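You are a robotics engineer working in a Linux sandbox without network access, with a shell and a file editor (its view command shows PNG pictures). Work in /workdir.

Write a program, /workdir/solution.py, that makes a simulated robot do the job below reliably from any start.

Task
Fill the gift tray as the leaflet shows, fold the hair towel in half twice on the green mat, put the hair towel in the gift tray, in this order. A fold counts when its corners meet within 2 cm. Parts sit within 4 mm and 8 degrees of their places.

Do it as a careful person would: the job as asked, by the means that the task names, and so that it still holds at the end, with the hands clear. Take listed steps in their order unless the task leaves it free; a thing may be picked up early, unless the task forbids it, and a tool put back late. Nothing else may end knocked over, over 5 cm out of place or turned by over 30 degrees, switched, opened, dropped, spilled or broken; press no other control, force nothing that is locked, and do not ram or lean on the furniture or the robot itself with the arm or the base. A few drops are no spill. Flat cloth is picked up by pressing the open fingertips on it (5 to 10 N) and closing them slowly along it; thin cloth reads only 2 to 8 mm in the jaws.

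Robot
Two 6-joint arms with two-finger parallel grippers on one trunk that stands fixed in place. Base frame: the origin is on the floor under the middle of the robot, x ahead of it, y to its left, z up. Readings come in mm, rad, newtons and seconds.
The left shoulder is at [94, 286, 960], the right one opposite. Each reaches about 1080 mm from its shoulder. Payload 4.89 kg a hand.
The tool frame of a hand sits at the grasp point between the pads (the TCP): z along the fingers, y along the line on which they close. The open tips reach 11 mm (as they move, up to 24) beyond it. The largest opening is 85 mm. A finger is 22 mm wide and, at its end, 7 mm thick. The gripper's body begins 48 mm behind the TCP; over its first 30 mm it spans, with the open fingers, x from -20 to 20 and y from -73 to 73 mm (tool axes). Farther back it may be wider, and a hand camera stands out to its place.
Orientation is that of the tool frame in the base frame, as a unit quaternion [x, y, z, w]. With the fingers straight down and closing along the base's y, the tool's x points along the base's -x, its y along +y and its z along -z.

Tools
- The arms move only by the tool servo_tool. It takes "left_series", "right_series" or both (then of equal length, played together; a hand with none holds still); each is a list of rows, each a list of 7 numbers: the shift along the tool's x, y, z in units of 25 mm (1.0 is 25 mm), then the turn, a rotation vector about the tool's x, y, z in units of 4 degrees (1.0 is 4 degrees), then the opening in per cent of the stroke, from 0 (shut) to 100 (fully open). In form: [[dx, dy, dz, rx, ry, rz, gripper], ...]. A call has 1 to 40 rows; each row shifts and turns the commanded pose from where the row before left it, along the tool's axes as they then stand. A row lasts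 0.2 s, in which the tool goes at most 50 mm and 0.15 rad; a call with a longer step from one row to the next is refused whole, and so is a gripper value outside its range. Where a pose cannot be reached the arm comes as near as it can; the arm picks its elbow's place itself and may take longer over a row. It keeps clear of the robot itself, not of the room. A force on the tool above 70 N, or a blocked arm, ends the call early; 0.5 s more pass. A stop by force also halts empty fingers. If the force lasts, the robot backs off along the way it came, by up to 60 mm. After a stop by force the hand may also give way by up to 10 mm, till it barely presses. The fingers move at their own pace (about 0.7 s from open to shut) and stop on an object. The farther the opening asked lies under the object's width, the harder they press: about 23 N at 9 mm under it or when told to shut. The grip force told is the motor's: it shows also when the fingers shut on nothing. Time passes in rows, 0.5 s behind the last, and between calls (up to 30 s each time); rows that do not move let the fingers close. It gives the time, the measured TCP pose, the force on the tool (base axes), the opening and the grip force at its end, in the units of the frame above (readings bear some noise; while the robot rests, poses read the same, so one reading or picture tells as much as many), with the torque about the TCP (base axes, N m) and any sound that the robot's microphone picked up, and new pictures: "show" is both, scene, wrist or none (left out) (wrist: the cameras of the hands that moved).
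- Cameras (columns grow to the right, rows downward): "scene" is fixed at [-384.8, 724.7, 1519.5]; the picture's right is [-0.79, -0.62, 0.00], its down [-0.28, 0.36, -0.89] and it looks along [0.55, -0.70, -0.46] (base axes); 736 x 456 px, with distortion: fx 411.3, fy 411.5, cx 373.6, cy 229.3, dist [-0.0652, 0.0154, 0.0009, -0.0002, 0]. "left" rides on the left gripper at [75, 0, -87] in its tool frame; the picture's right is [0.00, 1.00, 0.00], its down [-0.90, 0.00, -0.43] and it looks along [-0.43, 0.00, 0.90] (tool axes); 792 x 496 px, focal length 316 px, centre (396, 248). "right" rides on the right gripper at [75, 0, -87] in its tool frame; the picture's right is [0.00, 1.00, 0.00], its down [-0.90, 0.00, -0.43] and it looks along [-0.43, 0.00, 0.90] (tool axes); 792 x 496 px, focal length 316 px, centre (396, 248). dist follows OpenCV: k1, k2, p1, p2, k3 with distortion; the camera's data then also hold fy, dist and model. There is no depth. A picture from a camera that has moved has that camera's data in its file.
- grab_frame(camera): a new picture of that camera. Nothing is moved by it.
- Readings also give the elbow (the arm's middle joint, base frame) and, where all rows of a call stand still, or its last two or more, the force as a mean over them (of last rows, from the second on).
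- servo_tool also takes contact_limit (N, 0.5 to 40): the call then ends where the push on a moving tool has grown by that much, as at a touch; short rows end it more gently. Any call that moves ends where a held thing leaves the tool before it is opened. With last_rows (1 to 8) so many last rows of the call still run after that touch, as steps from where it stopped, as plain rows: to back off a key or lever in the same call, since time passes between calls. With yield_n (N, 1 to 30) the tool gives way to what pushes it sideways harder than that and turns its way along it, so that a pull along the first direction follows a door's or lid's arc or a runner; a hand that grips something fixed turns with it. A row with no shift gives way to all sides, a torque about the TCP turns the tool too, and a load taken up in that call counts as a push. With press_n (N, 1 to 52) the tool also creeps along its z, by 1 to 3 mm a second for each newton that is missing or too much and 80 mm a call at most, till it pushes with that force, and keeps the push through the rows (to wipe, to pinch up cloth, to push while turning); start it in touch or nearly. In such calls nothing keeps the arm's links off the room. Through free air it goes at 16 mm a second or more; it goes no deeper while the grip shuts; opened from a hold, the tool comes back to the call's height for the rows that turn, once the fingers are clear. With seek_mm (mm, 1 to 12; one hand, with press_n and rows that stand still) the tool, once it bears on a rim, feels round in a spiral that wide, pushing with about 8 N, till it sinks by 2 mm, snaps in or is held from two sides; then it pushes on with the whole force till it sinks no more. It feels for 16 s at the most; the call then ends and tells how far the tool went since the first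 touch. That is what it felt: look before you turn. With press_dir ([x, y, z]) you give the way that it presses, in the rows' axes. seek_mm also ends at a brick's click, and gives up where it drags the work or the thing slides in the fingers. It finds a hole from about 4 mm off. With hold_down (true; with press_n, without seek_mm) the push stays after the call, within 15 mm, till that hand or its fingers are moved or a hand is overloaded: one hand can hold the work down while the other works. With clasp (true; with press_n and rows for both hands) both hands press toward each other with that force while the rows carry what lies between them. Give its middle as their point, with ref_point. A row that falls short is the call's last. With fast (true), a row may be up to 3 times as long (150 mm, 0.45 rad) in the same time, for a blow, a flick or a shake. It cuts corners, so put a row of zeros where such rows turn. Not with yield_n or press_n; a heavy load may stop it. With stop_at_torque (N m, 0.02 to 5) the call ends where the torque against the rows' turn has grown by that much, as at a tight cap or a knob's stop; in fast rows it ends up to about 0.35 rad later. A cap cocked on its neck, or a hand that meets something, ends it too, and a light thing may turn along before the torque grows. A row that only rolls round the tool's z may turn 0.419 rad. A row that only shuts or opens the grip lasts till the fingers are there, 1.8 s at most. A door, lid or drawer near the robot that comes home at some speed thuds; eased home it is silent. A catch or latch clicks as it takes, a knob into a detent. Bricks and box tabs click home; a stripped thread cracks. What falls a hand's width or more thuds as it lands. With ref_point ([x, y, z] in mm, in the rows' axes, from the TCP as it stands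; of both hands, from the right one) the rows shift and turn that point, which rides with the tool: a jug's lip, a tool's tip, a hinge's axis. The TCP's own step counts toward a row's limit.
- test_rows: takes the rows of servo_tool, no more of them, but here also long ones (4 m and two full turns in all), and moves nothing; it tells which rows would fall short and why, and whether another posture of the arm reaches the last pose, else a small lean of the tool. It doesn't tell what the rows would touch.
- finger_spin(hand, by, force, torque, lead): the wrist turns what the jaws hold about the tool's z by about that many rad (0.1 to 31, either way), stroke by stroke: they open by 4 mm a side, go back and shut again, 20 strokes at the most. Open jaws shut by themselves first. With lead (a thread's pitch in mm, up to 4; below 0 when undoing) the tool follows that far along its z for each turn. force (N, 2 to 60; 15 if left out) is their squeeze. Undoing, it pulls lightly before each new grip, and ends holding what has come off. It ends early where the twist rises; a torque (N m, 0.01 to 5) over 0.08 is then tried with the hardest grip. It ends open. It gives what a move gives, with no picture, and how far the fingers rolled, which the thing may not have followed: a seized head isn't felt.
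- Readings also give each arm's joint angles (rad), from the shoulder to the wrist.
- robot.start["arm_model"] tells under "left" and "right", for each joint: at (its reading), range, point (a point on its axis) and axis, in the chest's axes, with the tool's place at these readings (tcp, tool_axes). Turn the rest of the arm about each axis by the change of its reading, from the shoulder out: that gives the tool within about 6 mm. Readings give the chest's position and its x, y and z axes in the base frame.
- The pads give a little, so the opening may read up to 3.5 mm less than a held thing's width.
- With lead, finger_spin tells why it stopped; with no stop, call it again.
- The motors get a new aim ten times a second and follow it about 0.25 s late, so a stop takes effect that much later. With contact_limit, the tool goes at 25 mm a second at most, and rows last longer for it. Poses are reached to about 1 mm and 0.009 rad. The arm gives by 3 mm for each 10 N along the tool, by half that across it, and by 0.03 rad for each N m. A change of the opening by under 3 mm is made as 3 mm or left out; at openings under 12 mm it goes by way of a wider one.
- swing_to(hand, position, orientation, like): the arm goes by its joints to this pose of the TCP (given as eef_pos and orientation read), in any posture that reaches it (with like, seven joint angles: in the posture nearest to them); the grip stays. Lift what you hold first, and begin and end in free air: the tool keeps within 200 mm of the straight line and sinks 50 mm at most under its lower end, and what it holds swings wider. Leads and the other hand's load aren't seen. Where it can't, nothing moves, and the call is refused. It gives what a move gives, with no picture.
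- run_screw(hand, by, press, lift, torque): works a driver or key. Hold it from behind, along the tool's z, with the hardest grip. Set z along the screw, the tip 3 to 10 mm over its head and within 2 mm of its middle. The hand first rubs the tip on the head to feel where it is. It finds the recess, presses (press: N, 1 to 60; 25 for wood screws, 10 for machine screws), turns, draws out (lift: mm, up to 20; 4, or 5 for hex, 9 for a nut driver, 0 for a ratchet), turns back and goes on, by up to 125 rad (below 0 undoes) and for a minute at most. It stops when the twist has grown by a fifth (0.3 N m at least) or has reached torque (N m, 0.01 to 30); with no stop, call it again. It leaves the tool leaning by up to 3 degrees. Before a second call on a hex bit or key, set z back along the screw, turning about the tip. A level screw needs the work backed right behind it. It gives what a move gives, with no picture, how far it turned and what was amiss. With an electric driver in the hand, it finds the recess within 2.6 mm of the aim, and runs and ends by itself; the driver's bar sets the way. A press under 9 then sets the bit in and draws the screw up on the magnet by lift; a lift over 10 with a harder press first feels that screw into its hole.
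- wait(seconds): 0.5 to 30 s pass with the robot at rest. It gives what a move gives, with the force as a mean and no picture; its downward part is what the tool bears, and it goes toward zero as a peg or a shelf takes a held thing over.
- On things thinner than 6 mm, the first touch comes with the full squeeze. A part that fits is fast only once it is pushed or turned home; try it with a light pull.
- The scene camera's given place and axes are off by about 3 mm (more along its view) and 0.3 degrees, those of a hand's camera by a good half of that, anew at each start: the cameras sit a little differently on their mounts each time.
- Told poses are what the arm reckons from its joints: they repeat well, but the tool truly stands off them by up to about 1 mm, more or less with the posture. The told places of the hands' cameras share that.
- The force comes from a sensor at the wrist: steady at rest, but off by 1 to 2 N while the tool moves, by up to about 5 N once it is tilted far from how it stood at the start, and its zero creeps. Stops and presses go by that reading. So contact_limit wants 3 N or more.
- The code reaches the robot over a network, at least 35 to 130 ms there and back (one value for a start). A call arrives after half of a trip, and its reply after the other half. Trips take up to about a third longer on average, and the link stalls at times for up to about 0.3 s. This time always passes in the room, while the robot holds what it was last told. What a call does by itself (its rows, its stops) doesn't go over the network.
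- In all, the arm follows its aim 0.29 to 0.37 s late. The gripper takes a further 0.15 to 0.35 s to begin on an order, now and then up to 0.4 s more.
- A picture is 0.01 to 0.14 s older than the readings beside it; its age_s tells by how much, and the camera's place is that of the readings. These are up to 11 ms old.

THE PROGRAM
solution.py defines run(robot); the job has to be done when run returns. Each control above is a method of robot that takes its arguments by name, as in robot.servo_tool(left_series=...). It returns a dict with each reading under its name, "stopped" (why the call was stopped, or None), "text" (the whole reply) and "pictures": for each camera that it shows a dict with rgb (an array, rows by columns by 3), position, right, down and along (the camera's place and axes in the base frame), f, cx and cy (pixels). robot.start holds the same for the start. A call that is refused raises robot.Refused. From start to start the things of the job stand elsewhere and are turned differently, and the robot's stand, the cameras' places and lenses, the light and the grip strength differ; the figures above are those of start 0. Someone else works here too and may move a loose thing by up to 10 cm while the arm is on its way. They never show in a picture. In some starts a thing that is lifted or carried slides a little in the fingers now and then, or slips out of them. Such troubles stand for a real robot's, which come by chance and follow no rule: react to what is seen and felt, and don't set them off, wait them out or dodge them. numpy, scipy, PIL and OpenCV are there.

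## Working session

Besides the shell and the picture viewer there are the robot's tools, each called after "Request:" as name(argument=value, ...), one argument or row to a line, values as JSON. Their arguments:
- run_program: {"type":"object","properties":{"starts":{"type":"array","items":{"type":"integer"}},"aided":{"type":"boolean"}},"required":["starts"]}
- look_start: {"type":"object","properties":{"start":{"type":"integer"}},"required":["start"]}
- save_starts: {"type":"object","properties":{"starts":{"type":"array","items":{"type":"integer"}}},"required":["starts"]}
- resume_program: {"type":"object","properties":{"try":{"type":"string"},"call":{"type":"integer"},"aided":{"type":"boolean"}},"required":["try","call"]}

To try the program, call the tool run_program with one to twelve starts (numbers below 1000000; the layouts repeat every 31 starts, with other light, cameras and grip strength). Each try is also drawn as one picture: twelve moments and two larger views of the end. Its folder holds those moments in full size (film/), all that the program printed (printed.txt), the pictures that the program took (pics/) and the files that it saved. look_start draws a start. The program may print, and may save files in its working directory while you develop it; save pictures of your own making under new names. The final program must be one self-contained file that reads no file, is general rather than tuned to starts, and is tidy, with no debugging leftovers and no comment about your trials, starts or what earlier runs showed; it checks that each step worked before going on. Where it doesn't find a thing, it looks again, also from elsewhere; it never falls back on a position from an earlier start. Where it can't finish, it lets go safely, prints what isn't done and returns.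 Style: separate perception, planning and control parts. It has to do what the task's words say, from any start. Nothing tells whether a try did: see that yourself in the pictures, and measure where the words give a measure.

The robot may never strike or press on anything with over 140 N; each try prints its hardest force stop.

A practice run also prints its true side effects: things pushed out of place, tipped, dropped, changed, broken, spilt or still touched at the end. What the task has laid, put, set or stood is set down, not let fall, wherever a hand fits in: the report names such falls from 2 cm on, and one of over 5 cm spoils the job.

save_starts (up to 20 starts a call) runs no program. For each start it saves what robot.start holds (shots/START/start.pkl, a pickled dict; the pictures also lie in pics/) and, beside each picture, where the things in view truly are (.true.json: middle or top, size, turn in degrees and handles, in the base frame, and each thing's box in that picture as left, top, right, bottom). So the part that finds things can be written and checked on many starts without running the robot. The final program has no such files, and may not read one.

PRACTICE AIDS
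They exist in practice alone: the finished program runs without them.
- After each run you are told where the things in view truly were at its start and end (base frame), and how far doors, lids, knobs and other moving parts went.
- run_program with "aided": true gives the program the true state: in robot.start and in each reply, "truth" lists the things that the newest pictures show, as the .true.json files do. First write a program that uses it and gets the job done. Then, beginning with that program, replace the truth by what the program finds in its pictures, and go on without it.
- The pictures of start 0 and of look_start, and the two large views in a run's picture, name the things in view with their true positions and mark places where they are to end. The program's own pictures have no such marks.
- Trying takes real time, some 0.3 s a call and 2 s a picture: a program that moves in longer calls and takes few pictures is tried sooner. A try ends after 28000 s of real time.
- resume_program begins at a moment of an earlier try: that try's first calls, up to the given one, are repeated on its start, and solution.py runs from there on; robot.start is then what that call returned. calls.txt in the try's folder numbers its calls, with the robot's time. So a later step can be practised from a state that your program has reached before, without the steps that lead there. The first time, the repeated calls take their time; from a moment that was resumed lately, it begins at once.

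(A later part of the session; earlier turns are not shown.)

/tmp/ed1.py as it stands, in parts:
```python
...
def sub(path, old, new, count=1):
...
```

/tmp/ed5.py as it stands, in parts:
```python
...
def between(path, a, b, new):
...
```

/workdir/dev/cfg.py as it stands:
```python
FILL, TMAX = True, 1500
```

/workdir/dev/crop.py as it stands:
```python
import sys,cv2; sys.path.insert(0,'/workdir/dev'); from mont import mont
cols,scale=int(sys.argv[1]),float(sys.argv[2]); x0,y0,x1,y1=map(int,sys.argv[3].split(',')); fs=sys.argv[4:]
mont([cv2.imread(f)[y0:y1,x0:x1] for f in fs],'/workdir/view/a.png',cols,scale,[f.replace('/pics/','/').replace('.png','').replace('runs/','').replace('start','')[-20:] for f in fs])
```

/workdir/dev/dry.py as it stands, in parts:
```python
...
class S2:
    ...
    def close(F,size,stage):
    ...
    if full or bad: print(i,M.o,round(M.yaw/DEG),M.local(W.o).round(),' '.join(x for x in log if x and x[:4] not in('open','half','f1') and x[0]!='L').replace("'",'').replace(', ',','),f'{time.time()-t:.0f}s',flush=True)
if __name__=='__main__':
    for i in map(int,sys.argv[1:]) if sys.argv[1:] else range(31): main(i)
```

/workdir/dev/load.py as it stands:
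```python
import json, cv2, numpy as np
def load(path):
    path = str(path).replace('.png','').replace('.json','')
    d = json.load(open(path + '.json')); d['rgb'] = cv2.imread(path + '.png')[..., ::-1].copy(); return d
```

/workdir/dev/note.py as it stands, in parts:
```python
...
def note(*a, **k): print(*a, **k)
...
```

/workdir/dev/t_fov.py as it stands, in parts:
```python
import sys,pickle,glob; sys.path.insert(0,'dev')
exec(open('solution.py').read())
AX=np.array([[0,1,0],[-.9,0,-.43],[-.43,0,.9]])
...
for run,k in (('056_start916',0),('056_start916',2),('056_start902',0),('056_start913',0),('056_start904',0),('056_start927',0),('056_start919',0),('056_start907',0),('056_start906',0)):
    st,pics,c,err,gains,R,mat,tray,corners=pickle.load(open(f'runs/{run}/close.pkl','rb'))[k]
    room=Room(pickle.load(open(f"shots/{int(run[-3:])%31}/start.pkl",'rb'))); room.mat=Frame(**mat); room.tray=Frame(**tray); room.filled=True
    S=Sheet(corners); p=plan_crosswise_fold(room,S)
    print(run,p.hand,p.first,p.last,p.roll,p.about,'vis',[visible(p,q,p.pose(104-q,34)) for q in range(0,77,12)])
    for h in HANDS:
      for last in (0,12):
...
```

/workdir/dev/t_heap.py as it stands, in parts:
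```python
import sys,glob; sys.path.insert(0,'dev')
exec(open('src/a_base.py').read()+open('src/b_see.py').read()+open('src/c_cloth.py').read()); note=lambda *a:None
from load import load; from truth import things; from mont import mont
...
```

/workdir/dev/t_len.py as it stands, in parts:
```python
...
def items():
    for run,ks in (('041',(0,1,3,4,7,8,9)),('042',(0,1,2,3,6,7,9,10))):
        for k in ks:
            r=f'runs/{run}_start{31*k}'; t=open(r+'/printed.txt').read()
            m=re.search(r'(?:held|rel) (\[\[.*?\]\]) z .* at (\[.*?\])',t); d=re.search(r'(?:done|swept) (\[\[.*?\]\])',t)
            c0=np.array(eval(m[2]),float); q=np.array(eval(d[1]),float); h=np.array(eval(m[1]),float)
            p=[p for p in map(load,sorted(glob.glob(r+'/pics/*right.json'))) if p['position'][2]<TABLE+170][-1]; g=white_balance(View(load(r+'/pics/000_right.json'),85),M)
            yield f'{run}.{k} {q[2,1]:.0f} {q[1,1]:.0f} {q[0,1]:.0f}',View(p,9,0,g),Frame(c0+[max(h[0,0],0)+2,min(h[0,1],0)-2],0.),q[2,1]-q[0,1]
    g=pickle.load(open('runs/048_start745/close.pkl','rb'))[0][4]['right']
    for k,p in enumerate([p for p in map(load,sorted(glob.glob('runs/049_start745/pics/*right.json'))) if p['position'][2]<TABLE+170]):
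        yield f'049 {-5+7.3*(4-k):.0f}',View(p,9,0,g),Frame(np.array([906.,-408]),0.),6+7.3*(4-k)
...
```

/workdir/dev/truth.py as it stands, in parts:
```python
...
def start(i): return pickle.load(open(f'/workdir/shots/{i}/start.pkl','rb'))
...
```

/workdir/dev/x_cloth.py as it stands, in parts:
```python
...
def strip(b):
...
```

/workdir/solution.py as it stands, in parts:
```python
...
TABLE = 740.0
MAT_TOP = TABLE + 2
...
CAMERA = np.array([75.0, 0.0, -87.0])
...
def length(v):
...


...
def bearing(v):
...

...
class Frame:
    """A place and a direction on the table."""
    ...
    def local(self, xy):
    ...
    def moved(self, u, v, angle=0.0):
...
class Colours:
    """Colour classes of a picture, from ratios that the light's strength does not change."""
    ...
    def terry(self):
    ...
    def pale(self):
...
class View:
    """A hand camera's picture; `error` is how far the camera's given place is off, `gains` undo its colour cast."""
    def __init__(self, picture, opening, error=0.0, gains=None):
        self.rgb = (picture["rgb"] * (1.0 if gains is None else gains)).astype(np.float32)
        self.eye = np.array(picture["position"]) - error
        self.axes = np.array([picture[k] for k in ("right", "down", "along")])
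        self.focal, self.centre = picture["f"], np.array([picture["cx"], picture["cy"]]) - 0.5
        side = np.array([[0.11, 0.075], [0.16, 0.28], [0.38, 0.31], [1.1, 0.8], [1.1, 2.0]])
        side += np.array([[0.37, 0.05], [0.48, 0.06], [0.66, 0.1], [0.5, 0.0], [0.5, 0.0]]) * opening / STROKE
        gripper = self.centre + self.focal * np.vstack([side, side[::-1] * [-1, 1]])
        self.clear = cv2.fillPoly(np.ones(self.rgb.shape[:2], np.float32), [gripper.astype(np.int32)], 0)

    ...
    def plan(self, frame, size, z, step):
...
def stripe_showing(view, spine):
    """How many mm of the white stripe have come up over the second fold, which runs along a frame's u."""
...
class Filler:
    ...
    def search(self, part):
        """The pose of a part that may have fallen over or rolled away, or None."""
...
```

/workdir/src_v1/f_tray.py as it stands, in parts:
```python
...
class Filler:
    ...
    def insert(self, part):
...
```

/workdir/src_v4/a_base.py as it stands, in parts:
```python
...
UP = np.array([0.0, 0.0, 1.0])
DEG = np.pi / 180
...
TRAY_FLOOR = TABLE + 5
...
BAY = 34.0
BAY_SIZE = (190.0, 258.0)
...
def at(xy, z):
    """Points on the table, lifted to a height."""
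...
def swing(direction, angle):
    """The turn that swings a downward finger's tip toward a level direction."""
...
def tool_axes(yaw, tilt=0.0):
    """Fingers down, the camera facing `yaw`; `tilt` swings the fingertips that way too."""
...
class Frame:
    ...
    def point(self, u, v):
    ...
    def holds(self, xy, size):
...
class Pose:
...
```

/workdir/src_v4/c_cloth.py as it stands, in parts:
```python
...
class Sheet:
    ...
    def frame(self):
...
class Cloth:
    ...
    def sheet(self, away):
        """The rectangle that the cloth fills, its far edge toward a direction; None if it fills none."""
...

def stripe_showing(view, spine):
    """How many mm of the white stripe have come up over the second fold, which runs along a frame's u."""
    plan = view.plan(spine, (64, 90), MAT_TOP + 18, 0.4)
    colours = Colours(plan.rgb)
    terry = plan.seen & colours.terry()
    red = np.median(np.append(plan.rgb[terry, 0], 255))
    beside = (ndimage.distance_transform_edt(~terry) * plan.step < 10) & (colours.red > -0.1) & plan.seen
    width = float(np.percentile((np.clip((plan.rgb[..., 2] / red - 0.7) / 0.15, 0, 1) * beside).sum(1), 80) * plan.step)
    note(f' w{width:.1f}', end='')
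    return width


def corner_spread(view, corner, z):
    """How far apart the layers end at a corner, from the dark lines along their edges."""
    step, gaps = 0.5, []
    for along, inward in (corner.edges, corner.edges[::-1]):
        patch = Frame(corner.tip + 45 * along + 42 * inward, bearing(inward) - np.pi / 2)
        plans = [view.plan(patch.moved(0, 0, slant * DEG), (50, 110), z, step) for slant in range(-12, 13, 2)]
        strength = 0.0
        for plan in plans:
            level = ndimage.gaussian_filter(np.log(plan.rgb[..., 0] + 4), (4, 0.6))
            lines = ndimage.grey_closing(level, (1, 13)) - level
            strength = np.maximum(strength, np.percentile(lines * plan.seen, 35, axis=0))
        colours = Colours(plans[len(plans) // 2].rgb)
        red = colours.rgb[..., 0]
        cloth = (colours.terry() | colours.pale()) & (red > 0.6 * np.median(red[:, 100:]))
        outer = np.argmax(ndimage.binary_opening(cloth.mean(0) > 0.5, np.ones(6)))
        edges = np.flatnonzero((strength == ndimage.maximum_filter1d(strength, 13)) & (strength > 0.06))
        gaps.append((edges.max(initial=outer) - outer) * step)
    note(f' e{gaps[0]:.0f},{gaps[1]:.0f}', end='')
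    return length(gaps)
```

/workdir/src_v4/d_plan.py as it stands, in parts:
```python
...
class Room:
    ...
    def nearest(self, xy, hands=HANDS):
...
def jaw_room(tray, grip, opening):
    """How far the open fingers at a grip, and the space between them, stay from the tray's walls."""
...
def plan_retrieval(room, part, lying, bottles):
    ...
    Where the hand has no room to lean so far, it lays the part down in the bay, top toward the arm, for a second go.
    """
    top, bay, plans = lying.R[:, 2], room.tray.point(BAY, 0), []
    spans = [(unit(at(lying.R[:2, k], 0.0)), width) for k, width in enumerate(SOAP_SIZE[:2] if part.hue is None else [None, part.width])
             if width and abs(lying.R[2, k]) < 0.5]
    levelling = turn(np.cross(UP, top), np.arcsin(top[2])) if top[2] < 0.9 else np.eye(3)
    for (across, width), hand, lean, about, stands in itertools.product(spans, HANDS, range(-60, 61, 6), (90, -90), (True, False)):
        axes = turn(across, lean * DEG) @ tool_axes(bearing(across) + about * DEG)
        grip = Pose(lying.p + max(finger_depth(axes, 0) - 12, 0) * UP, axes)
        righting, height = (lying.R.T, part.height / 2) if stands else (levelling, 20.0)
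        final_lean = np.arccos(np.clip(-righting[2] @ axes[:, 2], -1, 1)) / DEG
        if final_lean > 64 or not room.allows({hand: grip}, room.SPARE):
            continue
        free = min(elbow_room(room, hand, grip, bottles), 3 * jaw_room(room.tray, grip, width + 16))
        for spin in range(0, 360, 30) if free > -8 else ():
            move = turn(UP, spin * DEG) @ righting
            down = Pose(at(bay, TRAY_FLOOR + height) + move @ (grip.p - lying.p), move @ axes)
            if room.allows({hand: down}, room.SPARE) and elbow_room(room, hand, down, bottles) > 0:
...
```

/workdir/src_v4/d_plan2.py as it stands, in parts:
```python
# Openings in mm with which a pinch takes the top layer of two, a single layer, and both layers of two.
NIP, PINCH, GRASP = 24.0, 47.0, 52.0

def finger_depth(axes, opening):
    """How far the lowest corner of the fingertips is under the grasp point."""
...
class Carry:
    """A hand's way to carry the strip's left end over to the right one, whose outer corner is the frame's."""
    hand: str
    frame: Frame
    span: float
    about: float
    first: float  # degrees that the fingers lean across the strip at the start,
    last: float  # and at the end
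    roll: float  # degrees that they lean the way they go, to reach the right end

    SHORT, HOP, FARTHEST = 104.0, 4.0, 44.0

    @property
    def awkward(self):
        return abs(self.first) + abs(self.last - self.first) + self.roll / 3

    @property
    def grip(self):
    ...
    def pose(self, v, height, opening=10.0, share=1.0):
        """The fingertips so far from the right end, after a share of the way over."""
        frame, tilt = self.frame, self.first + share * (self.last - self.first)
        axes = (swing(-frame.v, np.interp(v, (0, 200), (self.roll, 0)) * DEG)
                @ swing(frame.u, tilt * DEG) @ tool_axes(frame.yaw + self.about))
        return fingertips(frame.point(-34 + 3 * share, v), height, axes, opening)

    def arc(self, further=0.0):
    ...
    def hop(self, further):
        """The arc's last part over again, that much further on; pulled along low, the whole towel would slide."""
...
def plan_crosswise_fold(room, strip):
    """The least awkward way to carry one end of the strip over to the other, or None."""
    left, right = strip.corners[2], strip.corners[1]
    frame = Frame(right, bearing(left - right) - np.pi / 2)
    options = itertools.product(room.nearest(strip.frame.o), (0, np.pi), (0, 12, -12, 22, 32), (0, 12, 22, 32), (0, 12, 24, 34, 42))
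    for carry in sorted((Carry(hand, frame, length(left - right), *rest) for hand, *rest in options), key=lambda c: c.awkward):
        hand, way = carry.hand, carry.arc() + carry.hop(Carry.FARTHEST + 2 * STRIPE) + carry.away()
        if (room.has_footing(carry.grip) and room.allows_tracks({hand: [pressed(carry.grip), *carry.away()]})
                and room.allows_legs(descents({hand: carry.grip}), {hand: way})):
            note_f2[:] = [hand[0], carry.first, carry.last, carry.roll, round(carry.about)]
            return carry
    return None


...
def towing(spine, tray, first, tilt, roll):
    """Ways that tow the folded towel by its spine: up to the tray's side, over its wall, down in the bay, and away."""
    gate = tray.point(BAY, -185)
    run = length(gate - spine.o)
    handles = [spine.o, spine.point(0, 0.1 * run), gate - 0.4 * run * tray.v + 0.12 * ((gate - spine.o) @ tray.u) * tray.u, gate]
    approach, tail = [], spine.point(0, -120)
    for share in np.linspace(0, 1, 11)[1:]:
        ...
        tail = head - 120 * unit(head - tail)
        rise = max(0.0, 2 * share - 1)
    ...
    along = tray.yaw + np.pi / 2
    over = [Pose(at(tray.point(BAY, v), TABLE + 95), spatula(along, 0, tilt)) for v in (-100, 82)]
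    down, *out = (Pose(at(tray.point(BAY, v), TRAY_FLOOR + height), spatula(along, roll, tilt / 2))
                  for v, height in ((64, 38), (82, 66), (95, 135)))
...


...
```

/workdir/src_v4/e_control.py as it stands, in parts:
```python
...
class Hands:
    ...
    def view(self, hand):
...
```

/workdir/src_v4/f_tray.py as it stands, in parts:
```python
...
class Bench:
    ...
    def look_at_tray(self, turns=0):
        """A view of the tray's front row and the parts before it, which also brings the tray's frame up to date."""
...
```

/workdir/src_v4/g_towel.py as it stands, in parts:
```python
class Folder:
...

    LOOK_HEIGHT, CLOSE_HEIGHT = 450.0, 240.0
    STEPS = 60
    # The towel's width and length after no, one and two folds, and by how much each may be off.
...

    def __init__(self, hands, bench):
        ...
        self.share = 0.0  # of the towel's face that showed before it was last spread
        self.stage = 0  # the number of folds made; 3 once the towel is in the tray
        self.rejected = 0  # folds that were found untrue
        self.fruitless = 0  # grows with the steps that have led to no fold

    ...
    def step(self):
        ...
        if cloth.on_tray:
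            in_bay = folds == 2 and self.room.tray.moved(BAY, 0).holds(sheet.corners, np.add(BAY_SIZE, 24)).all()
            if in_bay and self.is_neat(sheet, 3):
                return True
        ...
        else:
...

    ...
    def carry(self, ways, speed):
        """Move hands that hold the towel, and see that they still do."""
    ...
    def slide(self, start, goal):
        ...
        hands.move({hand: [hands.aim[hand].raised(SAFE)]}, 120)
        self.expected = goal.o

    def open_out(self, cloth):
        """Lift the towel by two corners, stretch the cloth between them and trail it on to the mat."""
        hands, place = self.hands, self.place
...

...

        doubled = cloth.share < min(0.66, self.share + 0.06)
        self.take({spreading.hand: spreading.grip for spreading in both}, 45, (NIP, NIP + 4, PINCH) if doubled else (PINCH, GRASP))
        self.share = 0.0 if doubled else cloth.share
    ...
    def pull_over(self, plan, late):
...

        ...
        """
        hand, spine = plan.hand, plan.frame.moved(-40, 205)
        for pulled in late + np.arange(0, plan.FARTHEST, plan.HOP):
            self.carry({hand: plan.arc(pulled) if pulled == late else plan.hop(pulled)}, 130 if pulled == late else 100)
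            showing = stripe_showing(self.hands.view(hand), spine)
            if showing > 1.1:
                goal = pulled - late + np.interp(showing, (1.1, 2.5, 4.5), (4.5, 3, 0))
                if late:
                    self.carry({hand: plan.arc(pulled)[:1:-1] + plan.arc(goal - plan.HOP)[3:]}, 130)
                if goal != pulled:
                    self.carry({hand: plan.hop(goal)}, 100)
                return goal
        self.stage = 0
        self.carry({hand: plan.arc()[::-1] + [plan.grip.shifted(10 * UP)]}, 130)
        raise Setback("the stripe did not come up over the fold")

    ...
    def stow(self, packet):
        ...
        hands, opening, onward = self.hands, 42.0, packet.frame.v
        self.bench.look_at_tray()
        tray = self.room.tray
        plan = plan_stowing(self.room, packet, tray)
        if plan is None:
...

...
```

```bash
cd /workdir; cat > dev/t_sp.py <<'E'
"""spine and end positions in the pull_over pictures against the final truth"""
import sys,glob,re,pickle; sys.path.insert(0,'dev')
exec(open('solution.py').read()); note=lambda *a,**k:None
from load import load; from mont import mont
def folds(pattern=('052','053','054','055','056')):
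    for r in sorted(glob.glob('runs/*')):
        if r[5:8] not in pattern or not glob.glob(r+'/close.pkl'): continue
        C=pickle.load(open(r+'/close.pkl','rb')); t=open(r+'/printed.txt').read()
        files=sorted(glob.glob(r+'/pics/*t.json')); pos={f:np.array(json.load(open(f))['position']) for f in files}
        idx=[]
        for c in C:
            h,=c[1].keys(); p=np.array(c[1][h]['position']); k=[i for i,f in enumerate(files) if h in f and length(pos[f]-p)<.3 and (not idx or i>idx[-1])]
            idx.append(k[0] if k else idx[-1])
        for k,c in enumerate(C):
            if c[0]!=1 or (k+1<len(C) and C[k+1][0]==1 and idx[k+1]-idx[k]<2): continue
            seq=[]
            for f in files[idx[k]+1:]:
                if pos[f][2]>TABLE+175: break
                seq.append(f)
            if not seq: continue
            m=re.search(rf"#{k}\s+f2 \['(.)', (-?\d+), (-?\d+), (\d+), (\d)\](.*?)(pulled (\d+)|Trying)",t,re.S)
            if not m: continue
            nxt=C[k+1] if k+1<len(C) and C[k+1][0]==2 and m[8] else None
            yield r[5:],k,c,seq,m,nxt
import json
def edges(v,F,which):
    P=v.plan(F.moved(-35,205 if which else 0),(50,90),MAT_TOP+(12 if which else 8),0.4); C=Colours(P.rgb)
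    red=np.median(np.append(P.rgb[P.seen&C.terry(),0],255))
    cloth=ndimage.binary_opening(P.seen&(C.terry()|C.pale()&(P.rgb[...,0]>.6*red)),np.ones((3,3)))
    if not which: cloth,seen=cloth[:,::-1],P.seen[:,::-1]
    else: seen=P.seen
    n=cloth.shape[1]; last=n-1-np.argmax(cloth[:,::-1],1); ok=cloth.any(1)&(last<n-6); ok&=seen[np.arange(len(last)),np.minimum(last+4,n-1)]
    if ok.sum()<15: return np.nan,P
    x=(np.median(last[ok])-(n-1)/2)*.4
    return (205+x if which else -x),P
if __name__=='__main__':
  for name,k,c,seq,m,nxt in folds():
    st,pics,tc,err,gains,R,mat,tray,corners=c; left,right=corners[2],corners[1]; F=Frame(right,bearing(left-right)-np.pi/2)
    out=[]
    for f in seq:
        d=load(f); h='left' if 'left' in f else 'right'; ax=np.array([d[x] for x in('right','down','along')]); Rr=ax.T@np.array([[0,1,0],[-.903,0,-.43],[-.43,0,.903]])
        v=View(d,9,Rr@err[h],gains.get(h)); tip=np.array(d['position'])-Rr@CAMERA+21*Rr[:,2]
        out.append((104-F.local(tip)[1],stripe_showing(v,F.moved(-40,205)),edges(v,F,1)[0],edges(v,F,0)[0]))
    q0=F.local(tc); q0=q0[np.argsort(tc[:,2]+100*(q0[:,1]>200))]
    res=''
    if nxt:
        q=F.local(nxt[2])[np.argsort(nxt[2][:,2])][:,1]; res=f'goal {m[8]} fin {q.round().astype(int).tolist()}'
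    print(name[:3],name[-3:],m[1],m[2],m[3],m[4],f'L{length(left-right):.0f} t{q0[:,1].round().astype(int).tolist()}',res,' '.join(f'{p:.0f}:{w:.1f}/{s:.0f}/{e:.0f}' for p,w,s,e in (out[:2]+out[2:][-2:])))
E
python3 dev/t_sp.py
```

```text
052 779 r 0 0 0 L427 t[13, 9, 429, 422] goal 0 fin [35, 31, 28, 41] 6:1.2/233/16
052 780 r 12 12 0 L424 t[6, 1, 415, 421] goal 32 fin [11, 6, -4, 12] 4:0.0/233/5 8:0.1/240/5 32:0.3/220/6 36:1.3/217/6
052 782 r 0 0 0 L423 t[8, 2, 423, 416] goal 44 fin [-19, 17, 11, -9] 6:0.0/218/12 7:0.0/219/12 39:0.1/208/10 43:0.1/203/10
052 783 l 0 0 24 L427 t[9, 3, 425, 418] goal 16 fin [15, 8, 5, 19] 4:0.0/228/7 8:0.0/223/7 14:0.5/216/7 19:1.3/219/7
052 783 r 12 12 0 L428 t[11, 0, 426, 415] goal 24 fin [23, 12, 5, 20] 4:0.1/238/12 8:0.2/236/11 24:0.9/223/12 27:1.5/220/12
052 784 r 0 0 0 L428 t[15, 4, 419, 426] goal 0 fin [28, 17, 19, 30] 6:1.2/229/14
052 784 r 0 0 0 L422 t[11, 5, 424, 416]  7:0.0/226/5 11:0.0/224/5 40:0.0/212/8 44:0.0/209/8
052 787 r 0 0 0 L427 t[11, 5, 426, 419] goal 0 fin [22, 18, 15, 23] 5:3.4/229/12
052 795 r 0 0 12 L427 t[10, 6, 426, 418] goal 0 fin [22, 18, 15, 22] 6:3.3/231/12
052 803 l 0 0 12 L420 t[5, 2, 421, 416] goal 12 fin [22, 19, 6, 21] 4:0.0/219/10 8:0.0/217/11 12:0.8/220/12 16:1.9/219/12
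052 803 l 0 0 12 L424 t[8, 0, 424, 416] goal 0 fin [20, 12, 15, 20] 4:2.9/225/12
053 784 r 0 0 0 L428 t[15, 5, 429, 419] goal 0 fin [31, 21, 20, 26] 6:4.5/233/16
053 789 l 0 0 24 L431 t[4, 19, 434, 419] goal 0 fin [18, 31, 22, 28] 5:3.0/232/17
053 809 l 0 0 24 L425 t[13, 5, 425, 418] goal 0 fin [28, 20, 16, 31] 5:2.6/227/15
053 811 l 0 0 24 L424 t[8, 1, 423, 416] goal 0 fin [22, 14, 10, 20] 3:5.2/221/14
053 813 r 0 0 0 L424 t[10, 4, 424, 417]  5:0.0/224/16 9:0.0/219/16 40:0.8/213/16 44:2.5/210/16
053 813 r 0 0 0 L424 t[10, 5, 424, 417] goal 7 fin [29, 23, 16, 28] 5:0.6/227/14 9:1.6/226/14
053 816 r 0 0 0 L426 t[11, 3, 423, 417] goal 7 fin [24, 16, 14, 25] 6:0.9/228/10 9:1.3/228/12
053 819 r 0 0 0 L425 t[10, 5, 426, 419] goal 11 fin [24, 19, 9, 24] 5:0.0/225/13 8:0.8/226/14 13:1.2/224/14
053 823 l 0 0 24 L428 t[10, 3, 427, 416] goal 27 fin [18, 12, -4, 12] 3:0.0/233/12 7:0.0/231/13 24:0.8/223/13 27:1.7/226/11
053 825 r 0 0 0 L428 t[14, 2, 428, 416] goal 23 fin [20, 8, 6, 20] 4:0.0/235/7 9:0.0/233/7 21:0.3/224/7 25:1.2/223/7
053 826 r 0 0 12 L422 t[9, 1, 425, 416] goal 0 fin [20, 12, 12, 23] 4:2.5/219/13
053 826 r 0 0 12 L420 t[11, 3, 422, 413]  4:0.0/221/13 9:0.0/217/14 40:0.4/199/15 45:2.2/202/14
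053 829 l 0 0 34 L429 t[12, 4, 428, 419] goal 11 fin [18, 11, 9, 24] 6:0.0/225/6 10:0.1/221/6 13:1.4/223/6
053 829 l 0 0 34 L423 t[10, 5, 424, 420]  6:0.0/220/10 10:0.0/217/11 41:0.0/nan/12 45:0.0/nan/11
053 835 r 0 0 0 L425 t[14, 5, 425, 419] goal 0 fin [27, 18, 18, 27] 5:2.5/229/14
054 813 r 0 0 0 L424 t[9, 4, 424, 417] goal 24 fin [16, 10, 3, 14] 33:0.0/212/6 37:0.0/211/6 50:0.2/200/6 52:1.3/203/6
056 835 r 0 0 0 L425 t[12, 4, 425, 416] goal 20 fin [18, 10, 6, 15] 33:0.0/217/8 36:0.1/212/8 45:0.1/209/8 49:1.1/207/8
056 902 l 0 0 24 L425 t[10, 1, 429, 418] goal 0 fin [26, 17, 18, 26] 2:6.3/224/17
056 903 r 0 0 0 L420 t[12, -1, 422, 413] goal 7 fin [33, 22, 20, 29] 1:0.2/231/14 5:2.2/227/16
056 904 l 0 0 34 L424 t[9, 3, 422, 416] goal 4 fin [21, 15, 14, 27] 1:1.8/225/13
056 904 l 0 0 34 L428 t[7, 14, 427, 421] goal 3 fin [18, 12, 10, 20] 32:2.4/206/10
056 906 r 0 0 0 L426 t[10, 5, 427, 418] goal 4 fin [23, 18, 17, 25] 2:1.6/231/12
056 907 r 12 12 0 L430 t[13, 6, 429, 421] goal 28 fin [18, 13, -1, 12] 2:0.1/240/12 6:0.1/238/14 19:1.0/228/14 24:1.5/226/12
056 908 r 0 0 0 L426 t[15, 6, 428, 419] goal 12 fin [32, 22, 15, 28] 2:0.0/234/13 6:0.5/227/15 10:1.6/225/16
056 911 r 0 0 0 L426 t[10, 5, 419, 426] goal 8 fin [23, 19, 15, 24] 2:0.1/231/12 6:1.8/227/13
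056 911 r 12 12 0 L421 t[8, 3, 415, 421] goal 28 fin [9, 4, -7, 5] 34:0.0/208/2 38:0.0/213/0 55:0.1/197/0 58:1.1/195/0
056 913 l 0 0 24 L427 t[9, 3, 424, 417] goal 12 fin [22, 16, 9, 24] 0:0.5/231/10 5:1.0/228/10 8:1.6/228/10
056 913 l 0 0 24 L427 t[8, 3, 424, 419]  32:0.0/210/3 35:0.0/208/1 67:0.0/nan/-6 71:0.0/nan/-10
056 913 l 0 0 24 L427 t[8, 4, 422, 419] goal 12 fin [15, 9, 5, 18] 32:0.0/205/7 37:0.7/209/7 40:1.6/203/7
056 916 l 0 0 34 L428 t[10, 1, 424, 413]  32:0.0/nan/-41 35:0.0/nan/-41 67:0.0/nan/-42 71:0.0/nan/-42
056 916 l 0 0 34 L431 t[12, 1, 429, 415]  -1:0.0/238/-42 3:0.0/236/10 36:0.0/nan/12 39:0.0/nan/12
056 919 r 0 0 12 L426 t[8, 3, 426, 419] goal 3 fin [23, 18, 16, 26] -0:2.5/229/15
056 927 l 0 0 12 L426 t[15, 4, 427, 418] goal 2 fin [28, 18, 15, 25] 1:2.8/229/15
```

```bash
cd /workdir
rm -f view/a.png; python3 dev/t_run.py -c 6 -s 0.7 056_start916
```

```text
(no output)
```

View /workdir/view/a.png

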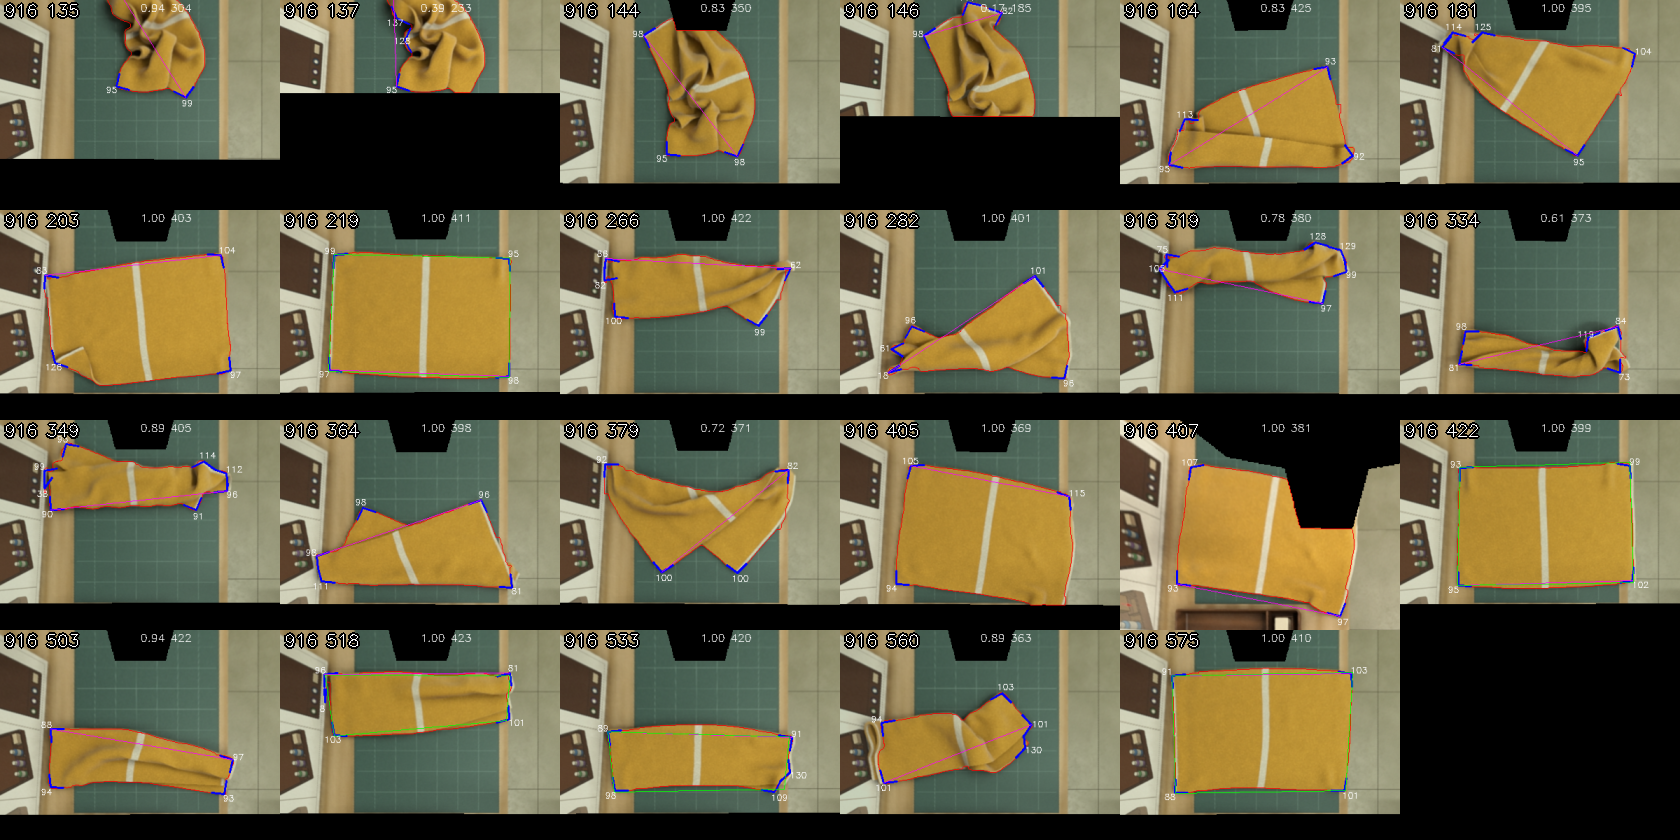

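```bash
cd /workdir; ls runs/056_start835/pics/*.png | xargs -n1 basename | head -50 | tr '\n' ' '; sed -n 25,75p runs/056_start835/calls.txt | tr '\n' ';'
```

```text
000_left.png 000_right.png 000_scene.png 002_left.png 003_right.png 006_left.png 008_left.png 011_left.png 013_left.png 015_left.png 017_left.png 029_left.png 031_left.png 033_left.png 036_left.png 038_left.png 049_left.png 051_left.png 054_left.png 056_left.png 058_left.png 069_left.png 071_left.png 074_left.png 076_left.png 078_left.png 093_left.png 096_left.png 098_left.png 100_left.png 103_left.png 105_left.png 107_left.png 109_left.png 120_left.png 122_left.png 124_left.png 127_left.png 137_left.png 139_left.png 141_left.png 143_left.png 155_left.png 157_left.png 159_left.png 161_left.png 174_left.png 176_left.png 179_right.png 181_right.png 25 38.0 s servo_tool;26 38.0 s grab_frame;27 39.6 s servo_tool;28 39.7 s grab_frame;29 41.3 s servo_tool;30 41.4 s grab_frame;31 42.9 s servo_tool;32 42.9 s grab_frame;33 46.7 s servo_tool;34 51.1 s servo_tool;35 52.0 s servo_tool;36 54.5 s servo_tool;37 56.6 s servo_tool;38 58.3 s servo_tool;39 59.8 s servo_tool;40 59.8 s grab_frame;41 62.2 s servo_tool;42 62.2 s grab_frame;43 63.9 s servo_tool;44 63.9 s grab_frame;45 65.6 s servo_tool;46 65.6 s grab_frame;47 67.1 s servo_tool;48 67.2 s grab_frame;49 70.8 s servo_tool;50 75.1 s servo_tool;51 76.0 s servo_tool;52 78.7 s servo_tool;53 80.8 s servo_tool;54 82.4 s servo_tool;55 83.9 s servo_tool;56 84.0 s grab_frame;57 86.5 s servo_tool;58 86.5 s grab_frame;59 88.2 s servo_tool;60 88.2 s grab_frame;61 89.8 s servo_tool;62 89.8 s grab_frame;63 92.2 s servo_tool;64 92.2 s grab_frame;65 99.8 s servo_tool;66 104.6 s servo_tool;67 106.3 s servo_tool;68 109.0 s servo_tool;69 113.5 s servo_tool;70 115.9 s servo_tool;71 118.2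 s servo_tool;72 120.9 s servo_tool;73 122.2 s servo_tool;74 126.1 s servo_tool;75 126.1 s grab_frame;xargs: basename: terminated by signal 13
```

```bash
cd /workdir; rm -f view/a.png; P=runs/056_start835/pics; python3 dev/crop.py 3 0.66 0,0,792,496 $P/{015,017,029,033,036,076}_left.png
```

```text
(no output)
```

View /workdir/view/a.png

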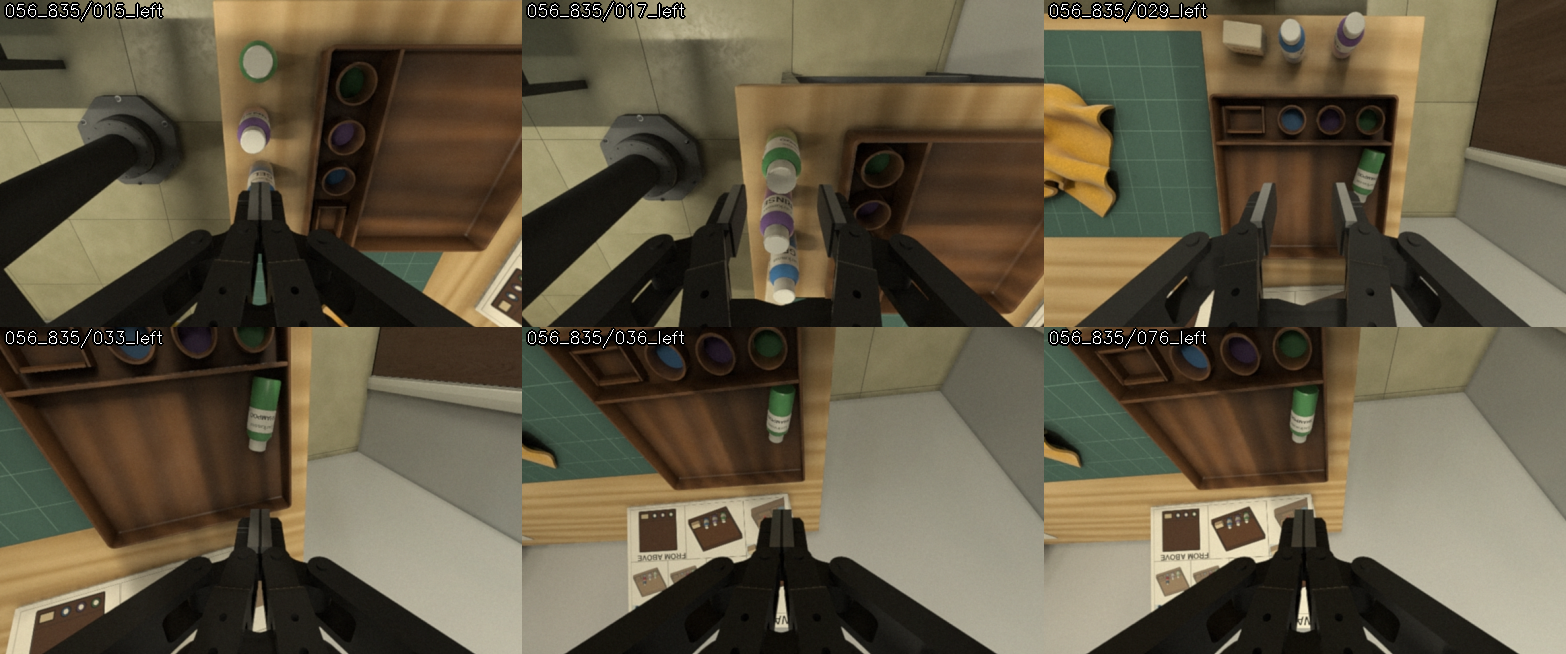

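```bash
cd /workdir; cat > /tmp/ed9.py <<'E'
exec(open('/tmp/ed5.py').read().split("P='src/b_see")[0])
P='src/c_cloth.py'
between(P,'def stripe_showing','def corner_spread','''def stripe_showing(view, spine):
    """How many mm of the white stripe have come up over the second fold, along a frame's u; None if that is out of view."""
    plan = view.plan(spine, (64, 90), MAT_TOP + 18, 0.4)
    colours = Colours(plan.rgb)
    terry = plan.seen & colours.terry()
    in_view = terry.any(1) & ((plan.seen & ~terry).sum(1) * plan.step > 4)
    if in_view.sum() * plan.step < 12:
        note(' wNone', end='')
        return None
    whiteness = np.clip((plan.rgb[..., 2] / np.median(plan.rgb[terry, 0]) - 0.7) / 0.15, 0, 1)
    beside = (ndimage.distance_transform_edt(~terry) * plan.step < 10) & (colours.red > -0.1) & plan.seen
    note(f' w{np.percentile((whiteness * beside)[in_view].sum(1), 80) * plan.step:.1f}/{in_view.sum() * plan.step:.0f}', end='')
    return float(np.percentile((whiteness * beside)[in_view].sum(1), 80) * plan.step)


''')
P='src/d_plan2.py'
sub(P,'''    roll: float  # degrees that they lean the way they go, to reach the right end
''','''    roll: float  # degrees that they come to lean the way they go, to reach the right end,
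    onset: float  # beginning so far from it
''')
sub(P,"abs(self.last - self.first) + self.roll / 3","abs(self.last - self.first) + self.roll / 3 + self.onset / 10")
sub(P,'''        axes = (swing(-frame.v, np.interp(v, (0, 200), (self.roll, 0)) * DEG)
                @ swing(frame.u, tilt * DEG) @ tool_axes(frame.yaw + self.about))
''','''        roll = self.roll * np.clip(1 - v / self.onset, 0, 1) ** 1.5
        axes = swing(-frame.v, roll * DEG) @ swing(frame.u, tilt * DEG) @ tool_axes(frame.yaw + self.about)
''')
sub(P,'''    options = itertools.product(room.nearest(strip.frame.o), (0, np.pi), (0, 12, -12, 22, 32), (0, 12, 22, 32), (0, 12, 24, 34, 42))
''','''    options = itertools.product(room.nearest(strip.frame.o), (0, np.pi), (0, 12, -12, 22, 32), (0, 12, 22, 32),
                                (0, 12, 22, 28, 34, 42), (130, 230))
''')
sub(P,"carry.roll, round(carry.about)]","carry.roll, round(carry.about), carry.onset]")
sub(P,'''    gate = tray.point(BAY, -185)
''','''    lane = BAY - 1.1 * (tilt - first)  # the towel hangs askew where the fingers lean more than when they took it
    gate = tray.point(lane, -185)
''')
sub(P,"Pose(at(tray.point(BAY, v), TABLE + 95)","Pose(at(tray.point(lane, v), TABLE + 95)")
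sub(P,"Pose(at(tray.point(BAY, v), TRAY_FLOOR + height)","Pose(at(tray.point(lane, v), TRAY_FLOOR + height)")
sub(P,"NIP, PINCH, GRASP = 24.0, 47.0, 52.0","NIP, PINCH, GRASP = 26.0, 47.0, 52.0")
P='src/d_plan.py'
sub(P,'''        grip = Pose(lying.p + max(finger_depth(axes, 0) - 12, 0) * UP, axes)
''','''        grips = [Pose(lying.p + max(finger_depth(axes, 0) - 12, 0) * UP + aside * across, axes) for aside in (0, 4, -4)]
        grip = max(grips, key=lambda grip: min(jaw_room(room.tray, grip, width + 16), 2))
''')
P='src/g_towel.py'
sub(P,"STEPS = 60","STEPS = 90")
sub(P,'''            in_bay = folds == 2 and self.room.tray.moved(BAY, 0).holds(sheet.corners, np.add(BAY_SIZE, 24)).all()
''','''            self.bench.look_at_tray()
            in_bay = folds == 2 and self.room.tray.moved(BAY, 0).holds(sheet.corners, np.add(BAY_SIZE, 40)).all()
''')
sub(P,"(NIP, NIP + 4, PINCH) if doubled","(NIP, NIP + 3, NIP + 7, PINCH) if doubled")
sub(P,'''        self.expected = goal.o

''','''        self.expected = goal.o
        self.held = [(goal.point(*start.local(xy)), times) for xy, times in self.held]

''')
between(P,"        hand, spine = plan.hand, plan.frame.moved(-40, 205)","        self.stage = 0\n        self.carry({hand: plan.arc()[::-1]",'''        hand, spine = plan.hand, plan.frame.moved(-40, 205)
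        for pulled in np.arange(0, plan.FARTHEST, plan.HOP):
            self.carry({hand: plan.hop(late + pulled) if pulled else plan.arc(late)}, 100 if pulled else 130)
            showing = stripe_showing(self.hands.view(hand), spine)
            if showing is None or showing > 0.75:
                goal = 0.7 * pulled + np.interp(showing or 0, (0.75, 1.1, 2.5, 4.5), (6.5, 4.5, 3, 0))
                if late:
                    self.carry({hand: plan.arc(late + pulled)[:1:-1] + plan.arc(goal - plan.HOP)[3:]}, 130)
                elif goal < pulled + 1:
                    return pulled
                self.carry({hand: plan.hop(goal)}, 100)
                return goal
''')
E
python3 /tmp/ed9.py; bash dev/b.sh dev/cfg.py dev/x2.py; sed -i 's/print(run,p.hand,p.first,p.last,p.roll,p.about,/print(run,p.hand,p.first,p.last,p.roll,p.about,p.onset,/; s/^    for h in HANDS:/    for h in []:/' dev/t_fov.py; python3 dev/t_fov.py; python3 dev/t_sp.py | cut -c1-14,55-200 | grep 056; python3 dev/t_ret.py
```

```text
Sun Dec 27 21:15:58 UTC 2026
056_start916 left 0 0 28 0 130 vis [76, 76, 76, 76, 52, 28, 0]
056_start916 left 0 0 28 0 130 vis [76, 76, 76, 76, 52, 28, 0]
056_start902 left 0 0 28 0 130 vis [76, 76, 76, 76, 52, 28, 0]
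056_start913 left 0 0 22 0 130 vis [76, 76, 76, 76, 64, 40, 16]
056_start904 left 0 0 28 0 130 vis [76, 76, 76, 76, 52, 28, 0]
056_start927 left 0 0 12 0 130 vis [76, 76, 76, 76, 76, 68, 48]
056_start919 right 0 0 12 0 130 vis [76, 76, 76, 76, 76, 68, 48]
056_start907 right 12 12 0 0 130 vis [76, 76, 76, 76, 76, 76, 72]
056_start906 right 0 0 0 0 130 vis [76, 76, 76, 76, 76, 76, 76]
 [l lean 12>6 free 32] [l lean 0>0 free 55] [l lean 30>60 free 19] [l lean 48>42 free 12] [l lean 30>60 free 13] [l lean 12>12 free 5]1 1
 [l lean 18>54 free 55] [l lean 0>0 free 55] [r lean 48>42 free 26] [l lean 30>60 free 21] [l lean 60>30 free 21] [l lean 12>12 free 5]3 2
 [l lean 18>54 free 55] [l lean 0>0 free 55] [l lean 30>60 free 19] [l lean 48>42 free 12] [l lean 30>60 free 13] [l lean 12>12 free 5]28 1Traceback (most recent call last):
  File "/workdir/dev/t_sp.py", line 48, in <module>
    print(name[:3],name[-3:],m[1],m[2],m[3],m[4],f'L{length(left-right):.0f} t{q0[:,1].round().astype(int).tolist()}',res,' '.join(f'{p:.0f}:{w:.1f}/{s:.0f}/{e:.0f}' for p,w,s,e in (out[:2]+out[2:][-2:])))
                                                                                                                          ~~~~~~~~^^^^^^^^^^^^^^^^^^^^^^^^^^^^^^^^^^^^^^^^^^^^^^^^^^^^^^^^^^^^^^^^^^^^^^^^^^
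  File "/workdir/dev/t_sp.py", line 48, in <genexpr>
    print(name[:3],name[-3:],m[1],m[2],m[3],m[4],f'L{length(left-right):.0f} t{q0[:,1].round().astype(int).tolist()}',res,' '.join(f'{p:.0f}:{w:.1f}/{s:.0f}/{e:.0f}' for p,w,s,e in (out[:2]+out[2:][-2:])))
                                                                                                                                             ^^^^^^^
TypeError: unsupported format string passed to NoneType.__format__
```

```bash
cd /workdir; sed -i 's/stripe_showing(v,F.moved(-40,205)),edges/(lambda w:-1 if w is None else w)(stripe_showing(v,F.moved(-40,205))),edges/; s/f.{p:.0f}:{w:.1f}\/{s:.0f}\/{e:.0f}. for p,w,s,e in (out\[:2\]+out\[2:\]\[-2:\])/f"{w:.1f}" for p,w,s,e in out/' dev/t_sp.py; python3 dev/t_sp.py | sed 's/L4.. t\[[^]]*\]//'; timeout 500 python3 dev/dry.py 0 1 3 5 14 17 20 28 2>&1 | cut -c1-300
```

```text
052 779 r 0 0 0  goal 0 fin [35, 31, 28, 41] 1.2
052 780 r 12 12 0  goal 32 fin [11, 6, -4, 12] 0.0 0.1 0.1 0.1 0.1 0.1 0.2 0.3 1.3
052 782 r 0 0 0  goal 44 fin [-19, 17, 11, -9] 0.0 0.0 0.0 0.0 0.0 0.0 0.0 0.0 0.1 0.1 0.1
052 783 l 0 0 24  goal 16 fin [15, 8, 5, 19] 0.0 0.0 0.0 0.5 1.4
052 783 r 12 12 0  goal 24 fin [23, 12, 5, 20] 0.1 0.2 0.1 0.1 0.3 0.9 1.5
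052 784 r 0 0 0  goal 0 fin [28, 17, 19, 30] 1.2
052 784 r 0 0 0   0.0 0.0 0.0 0.0 0.0 0.0 0.1 0.0 0.0 0.0 0.0
052 787 r 0 0 0  goal 0 fin [22, 18, 15, 23] 3.4
052 795 r 0 0 12  goal 0 fin [22, 18, 15, 22] 3.3
052 803 l 0 0 12  goal 12 fin [22, 19, 6, 21] 0.0 0.0 0.8 1.9
052 803 l 0 0 12  goal 0 fin [20, 12, 15, 20] 2.9
053 784 r 0 0 0  goal 0 fin [31, 21, 20, 26] 4.5
053 789 l 0 0 24  goal 0 fin [18, 31, 22, 28] 3.0
053 809 l 0 0 24  goal 0 fin [28, 20, 16, 31] 2.6
053 811 l 0 0 24  goal 0 fin [22, 14, 10, 20] 5.2
053 813 r 0 0 0   0.0 0.0 0.0 0.0 0.0 0.0 0.0 0.1 0.1 0.8 2.5
053 813 r 0 0 0  goal 7 fin [29, 23, 16, 28] 0.6 1.6
053 816 r 0 0 0  goal 7 fin [24, 16, 14, 25] 0.9 1.3
053 819 r 0 0 0  goal 11 fin [24, 19, 9, 24] 0.0 0.8 1.2
053 823 l 0 0 24  goal 27 fin [18, 12, -4, 12] 0.0 0.0 0.2 0.2 0.3 1.0 1.8
053 825 r 0 0 0  goal 23 fin [20, 8, 6, 20] 0.0 0.0 0.0 0.0 0.3 1.2
053 826 r 0 0 12  goal 0 fin [20, 12, 12, 23] 2.5
053 826 r 0 0 12   0.0 0.0 0.0 0.0 0.0 0.0 0.0 0.0 0.0 0.4 2.2
053 829 l 0 0 34  goal 11 fin [18, 11, 9, 24] 0.0 0.1 1.4
053 829 l 0 0 34   0.0 0.0 0.0 0.0 0.0 0.0 0.0 -1.0 -1.0 -1.0 -1.0
053 835 r 0 0 0  goal 0 fin [27, 18, 18, 27] 2.5
054 813 r 0 0 0  goal 24 fin [16, 10, 3, 14] 0.0 0.0 0.1 0.1 0.2 1.3
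056 835 r 0 0 0  goal 20 fin [18, 10, 6, 15] 0.0 0.1 0.1 0.1 1.1
056 902 l 0 0 24  goal 0 fin [26, 17, 18, 26] 6.3
056 903 r 0 0 0  goal 7 fin [33, 22, 20, 29] 0.2 2.2
056 904 l 0 0 34  goal 4 fin [21, 15, 14, 27] 1.8
056 904 l 0 0 34  goal 3 fin [18, 12, 10, 20] 2.6
056 906 r 0 0 0  goal 4 fin [23, 18, 17, 25] 1.6
056 907 r 12 12 0  goal 28 fin [18, 13, -1, 12] 0.1 0.1 0.1 0.3 0.4 1.0 1.5
056 908 r 0 0 0  goal 12 fin [32, 22, 15, 28] 0.0 0.5 1.6
056 911 r 0 0 0  goal 8 fin [23, 19, 15, 24] 0.1 1.8
056 911 r 12 12 0  goal 28 fin [9, 4, -7, 5] 0.0 0.0 0.0 0.0 0.0 0.1 1.1
056 913 l 0 0 24  goal 12 fin [22, 16, 9, 24] 0.5 1.0 1.6
056 913 l 0 0 24   0.0 0.0 -1.0 -1.0 -1.0 -1.0 -1.0 -1.0 -1.0 -1.0 -1.0
056 913 l 0 0 24  goal 12 fin [15, 9, 5, 18] 0.0 0.8 1.8
056 916 l 0 0 34   -1.0 -1.0 -1.0 -1.0 -1.0 -1.0 -1.0 -1.0 -1.0 -1.0 -1.0
056 916 l 0 0 34   0.0 0.0 0.1 0.7 2.5 3.1 -1.0 -1.0 -1.0 -1.0 -1.0
056 919 r 0 0 12  goal 3 fin [23, 18, 16, 26] 2.5
056 927 l 0 0 12  goal 2 fin [28, 18, 15, 25] 2.8
0 [ 775. -155.] 0 [18.  0.] o-10,32/14,20 nip o+114,20/0,20 o-10,32/0,20 o+114,20/0,20 F1(28,-26,0,(1.0,8,8,0),(1.0,8,8,0)) f2 [r,0,0,0,0,130] pulled40 towl0,0,35 spine l fetch fetchl[-28,-168]0s fetch fetchr[0,190]0s 6s
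1 [ 825. -205.] 0 [-32.   0.] o-126,44/0,20 nip o+126,20/0,20 o-10,44/0,20 o+126,20/0,20 F1(3,-26,0,(1.0,8,8,0),(1.0,8,8,0)) f2 [r,0,0,0,0,130] pulled40 towl10,20,20 spine l fetch fetchl[-94,-149]0s fetch fetchr[0,190]0s 8s
3 [855. 175.] 90 [16. 62.] o+10,20/0,20 nip o-114,20/0,44 o-114,20/0,44 o+114,20/14,20 F1(97,31,90,(0.8,-8,-32,180),(1.0,16,8,0)) f2 [l,0,0,22,0,130] pulled40 towl16,20,30 spine l fetch fetchl[0,-190]0s fetch fetchl[-26,-182]0s 15s
5 [825.  -5.] 0 [-32.   0.] o-10,20/0,20 nip o+10,20/0,20 o-10,20/0,20 o+10,20/0,20 F1(-97,0,0,(1.0,8,8,0),(1.0,8,8,0)) f2 [l,0,0,22,0,130] pulled40 towl0,10,35 spine l fetch fetchl[-24,-176]0s fetch fetchr[-24,177]0s 23s
14 [775.  45.] 0 [ 18. -26.] o-10,20/0,20 nip o+10,20/0,20 o-10,20/0,20 o+10,20/0,20 F1(-47,-26,0,(1.0,8,8,0),(1.0,8,8,0)) f2 [l,0,0,22,0,130] pulled40 towl0,0,35 spine l fetch fetchl[-24,-177]0s fetch fetchr[-23,176]0s 11s
17 [855.  75.] 90 [16. 62.] slide l [-146.   22.] 0 o+10,20/0,20 nip o-114,32/0,32 o-126,32/0,32 o+126,20/14,20 F1(81,31,90,(0.4,-16,-32,180),(1.0,8,8,0)) f2 [l,0,0,28,0,130] pulled40 towr0,0,35 spine r fetch fetchl[0,-190]0s fetch fetchl[0,-190]0s 18s
20 [ 799. -269.] 45 [32. -0.] o-126,44/14,44 nip o+10,20/26,20 o-10,20/0,44 o+10,20/26,20 F1(-8,0,0,(1.0,8,8,0),(1.0,0,0,0)) f2 [r,0,0,12,0,130] pulled40 towl0,0,35 spine l fetch fetchr[0,-190]0s fetch fetchr[-23,204]0s 12s
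 NOWAY back:74>lay_back:1946>put_down:1937>move:1303 2 l[793, -121, 876] reach
28 [825.  95.] 0 [-32. -26.] o-10,20/14,32 nip o+10,20/14,20 o-10,20/0,32 o+10,20/14,20 F1(-97,-26,0,(1.0,8,8,0),(1.0,8,8,0)) f2 [l,0,0,12,0,130] pulled40 towl0,10,35 spine l fetch fetchl[-25,-178]0s fetch fetchr[-27,172]0s 12s
```

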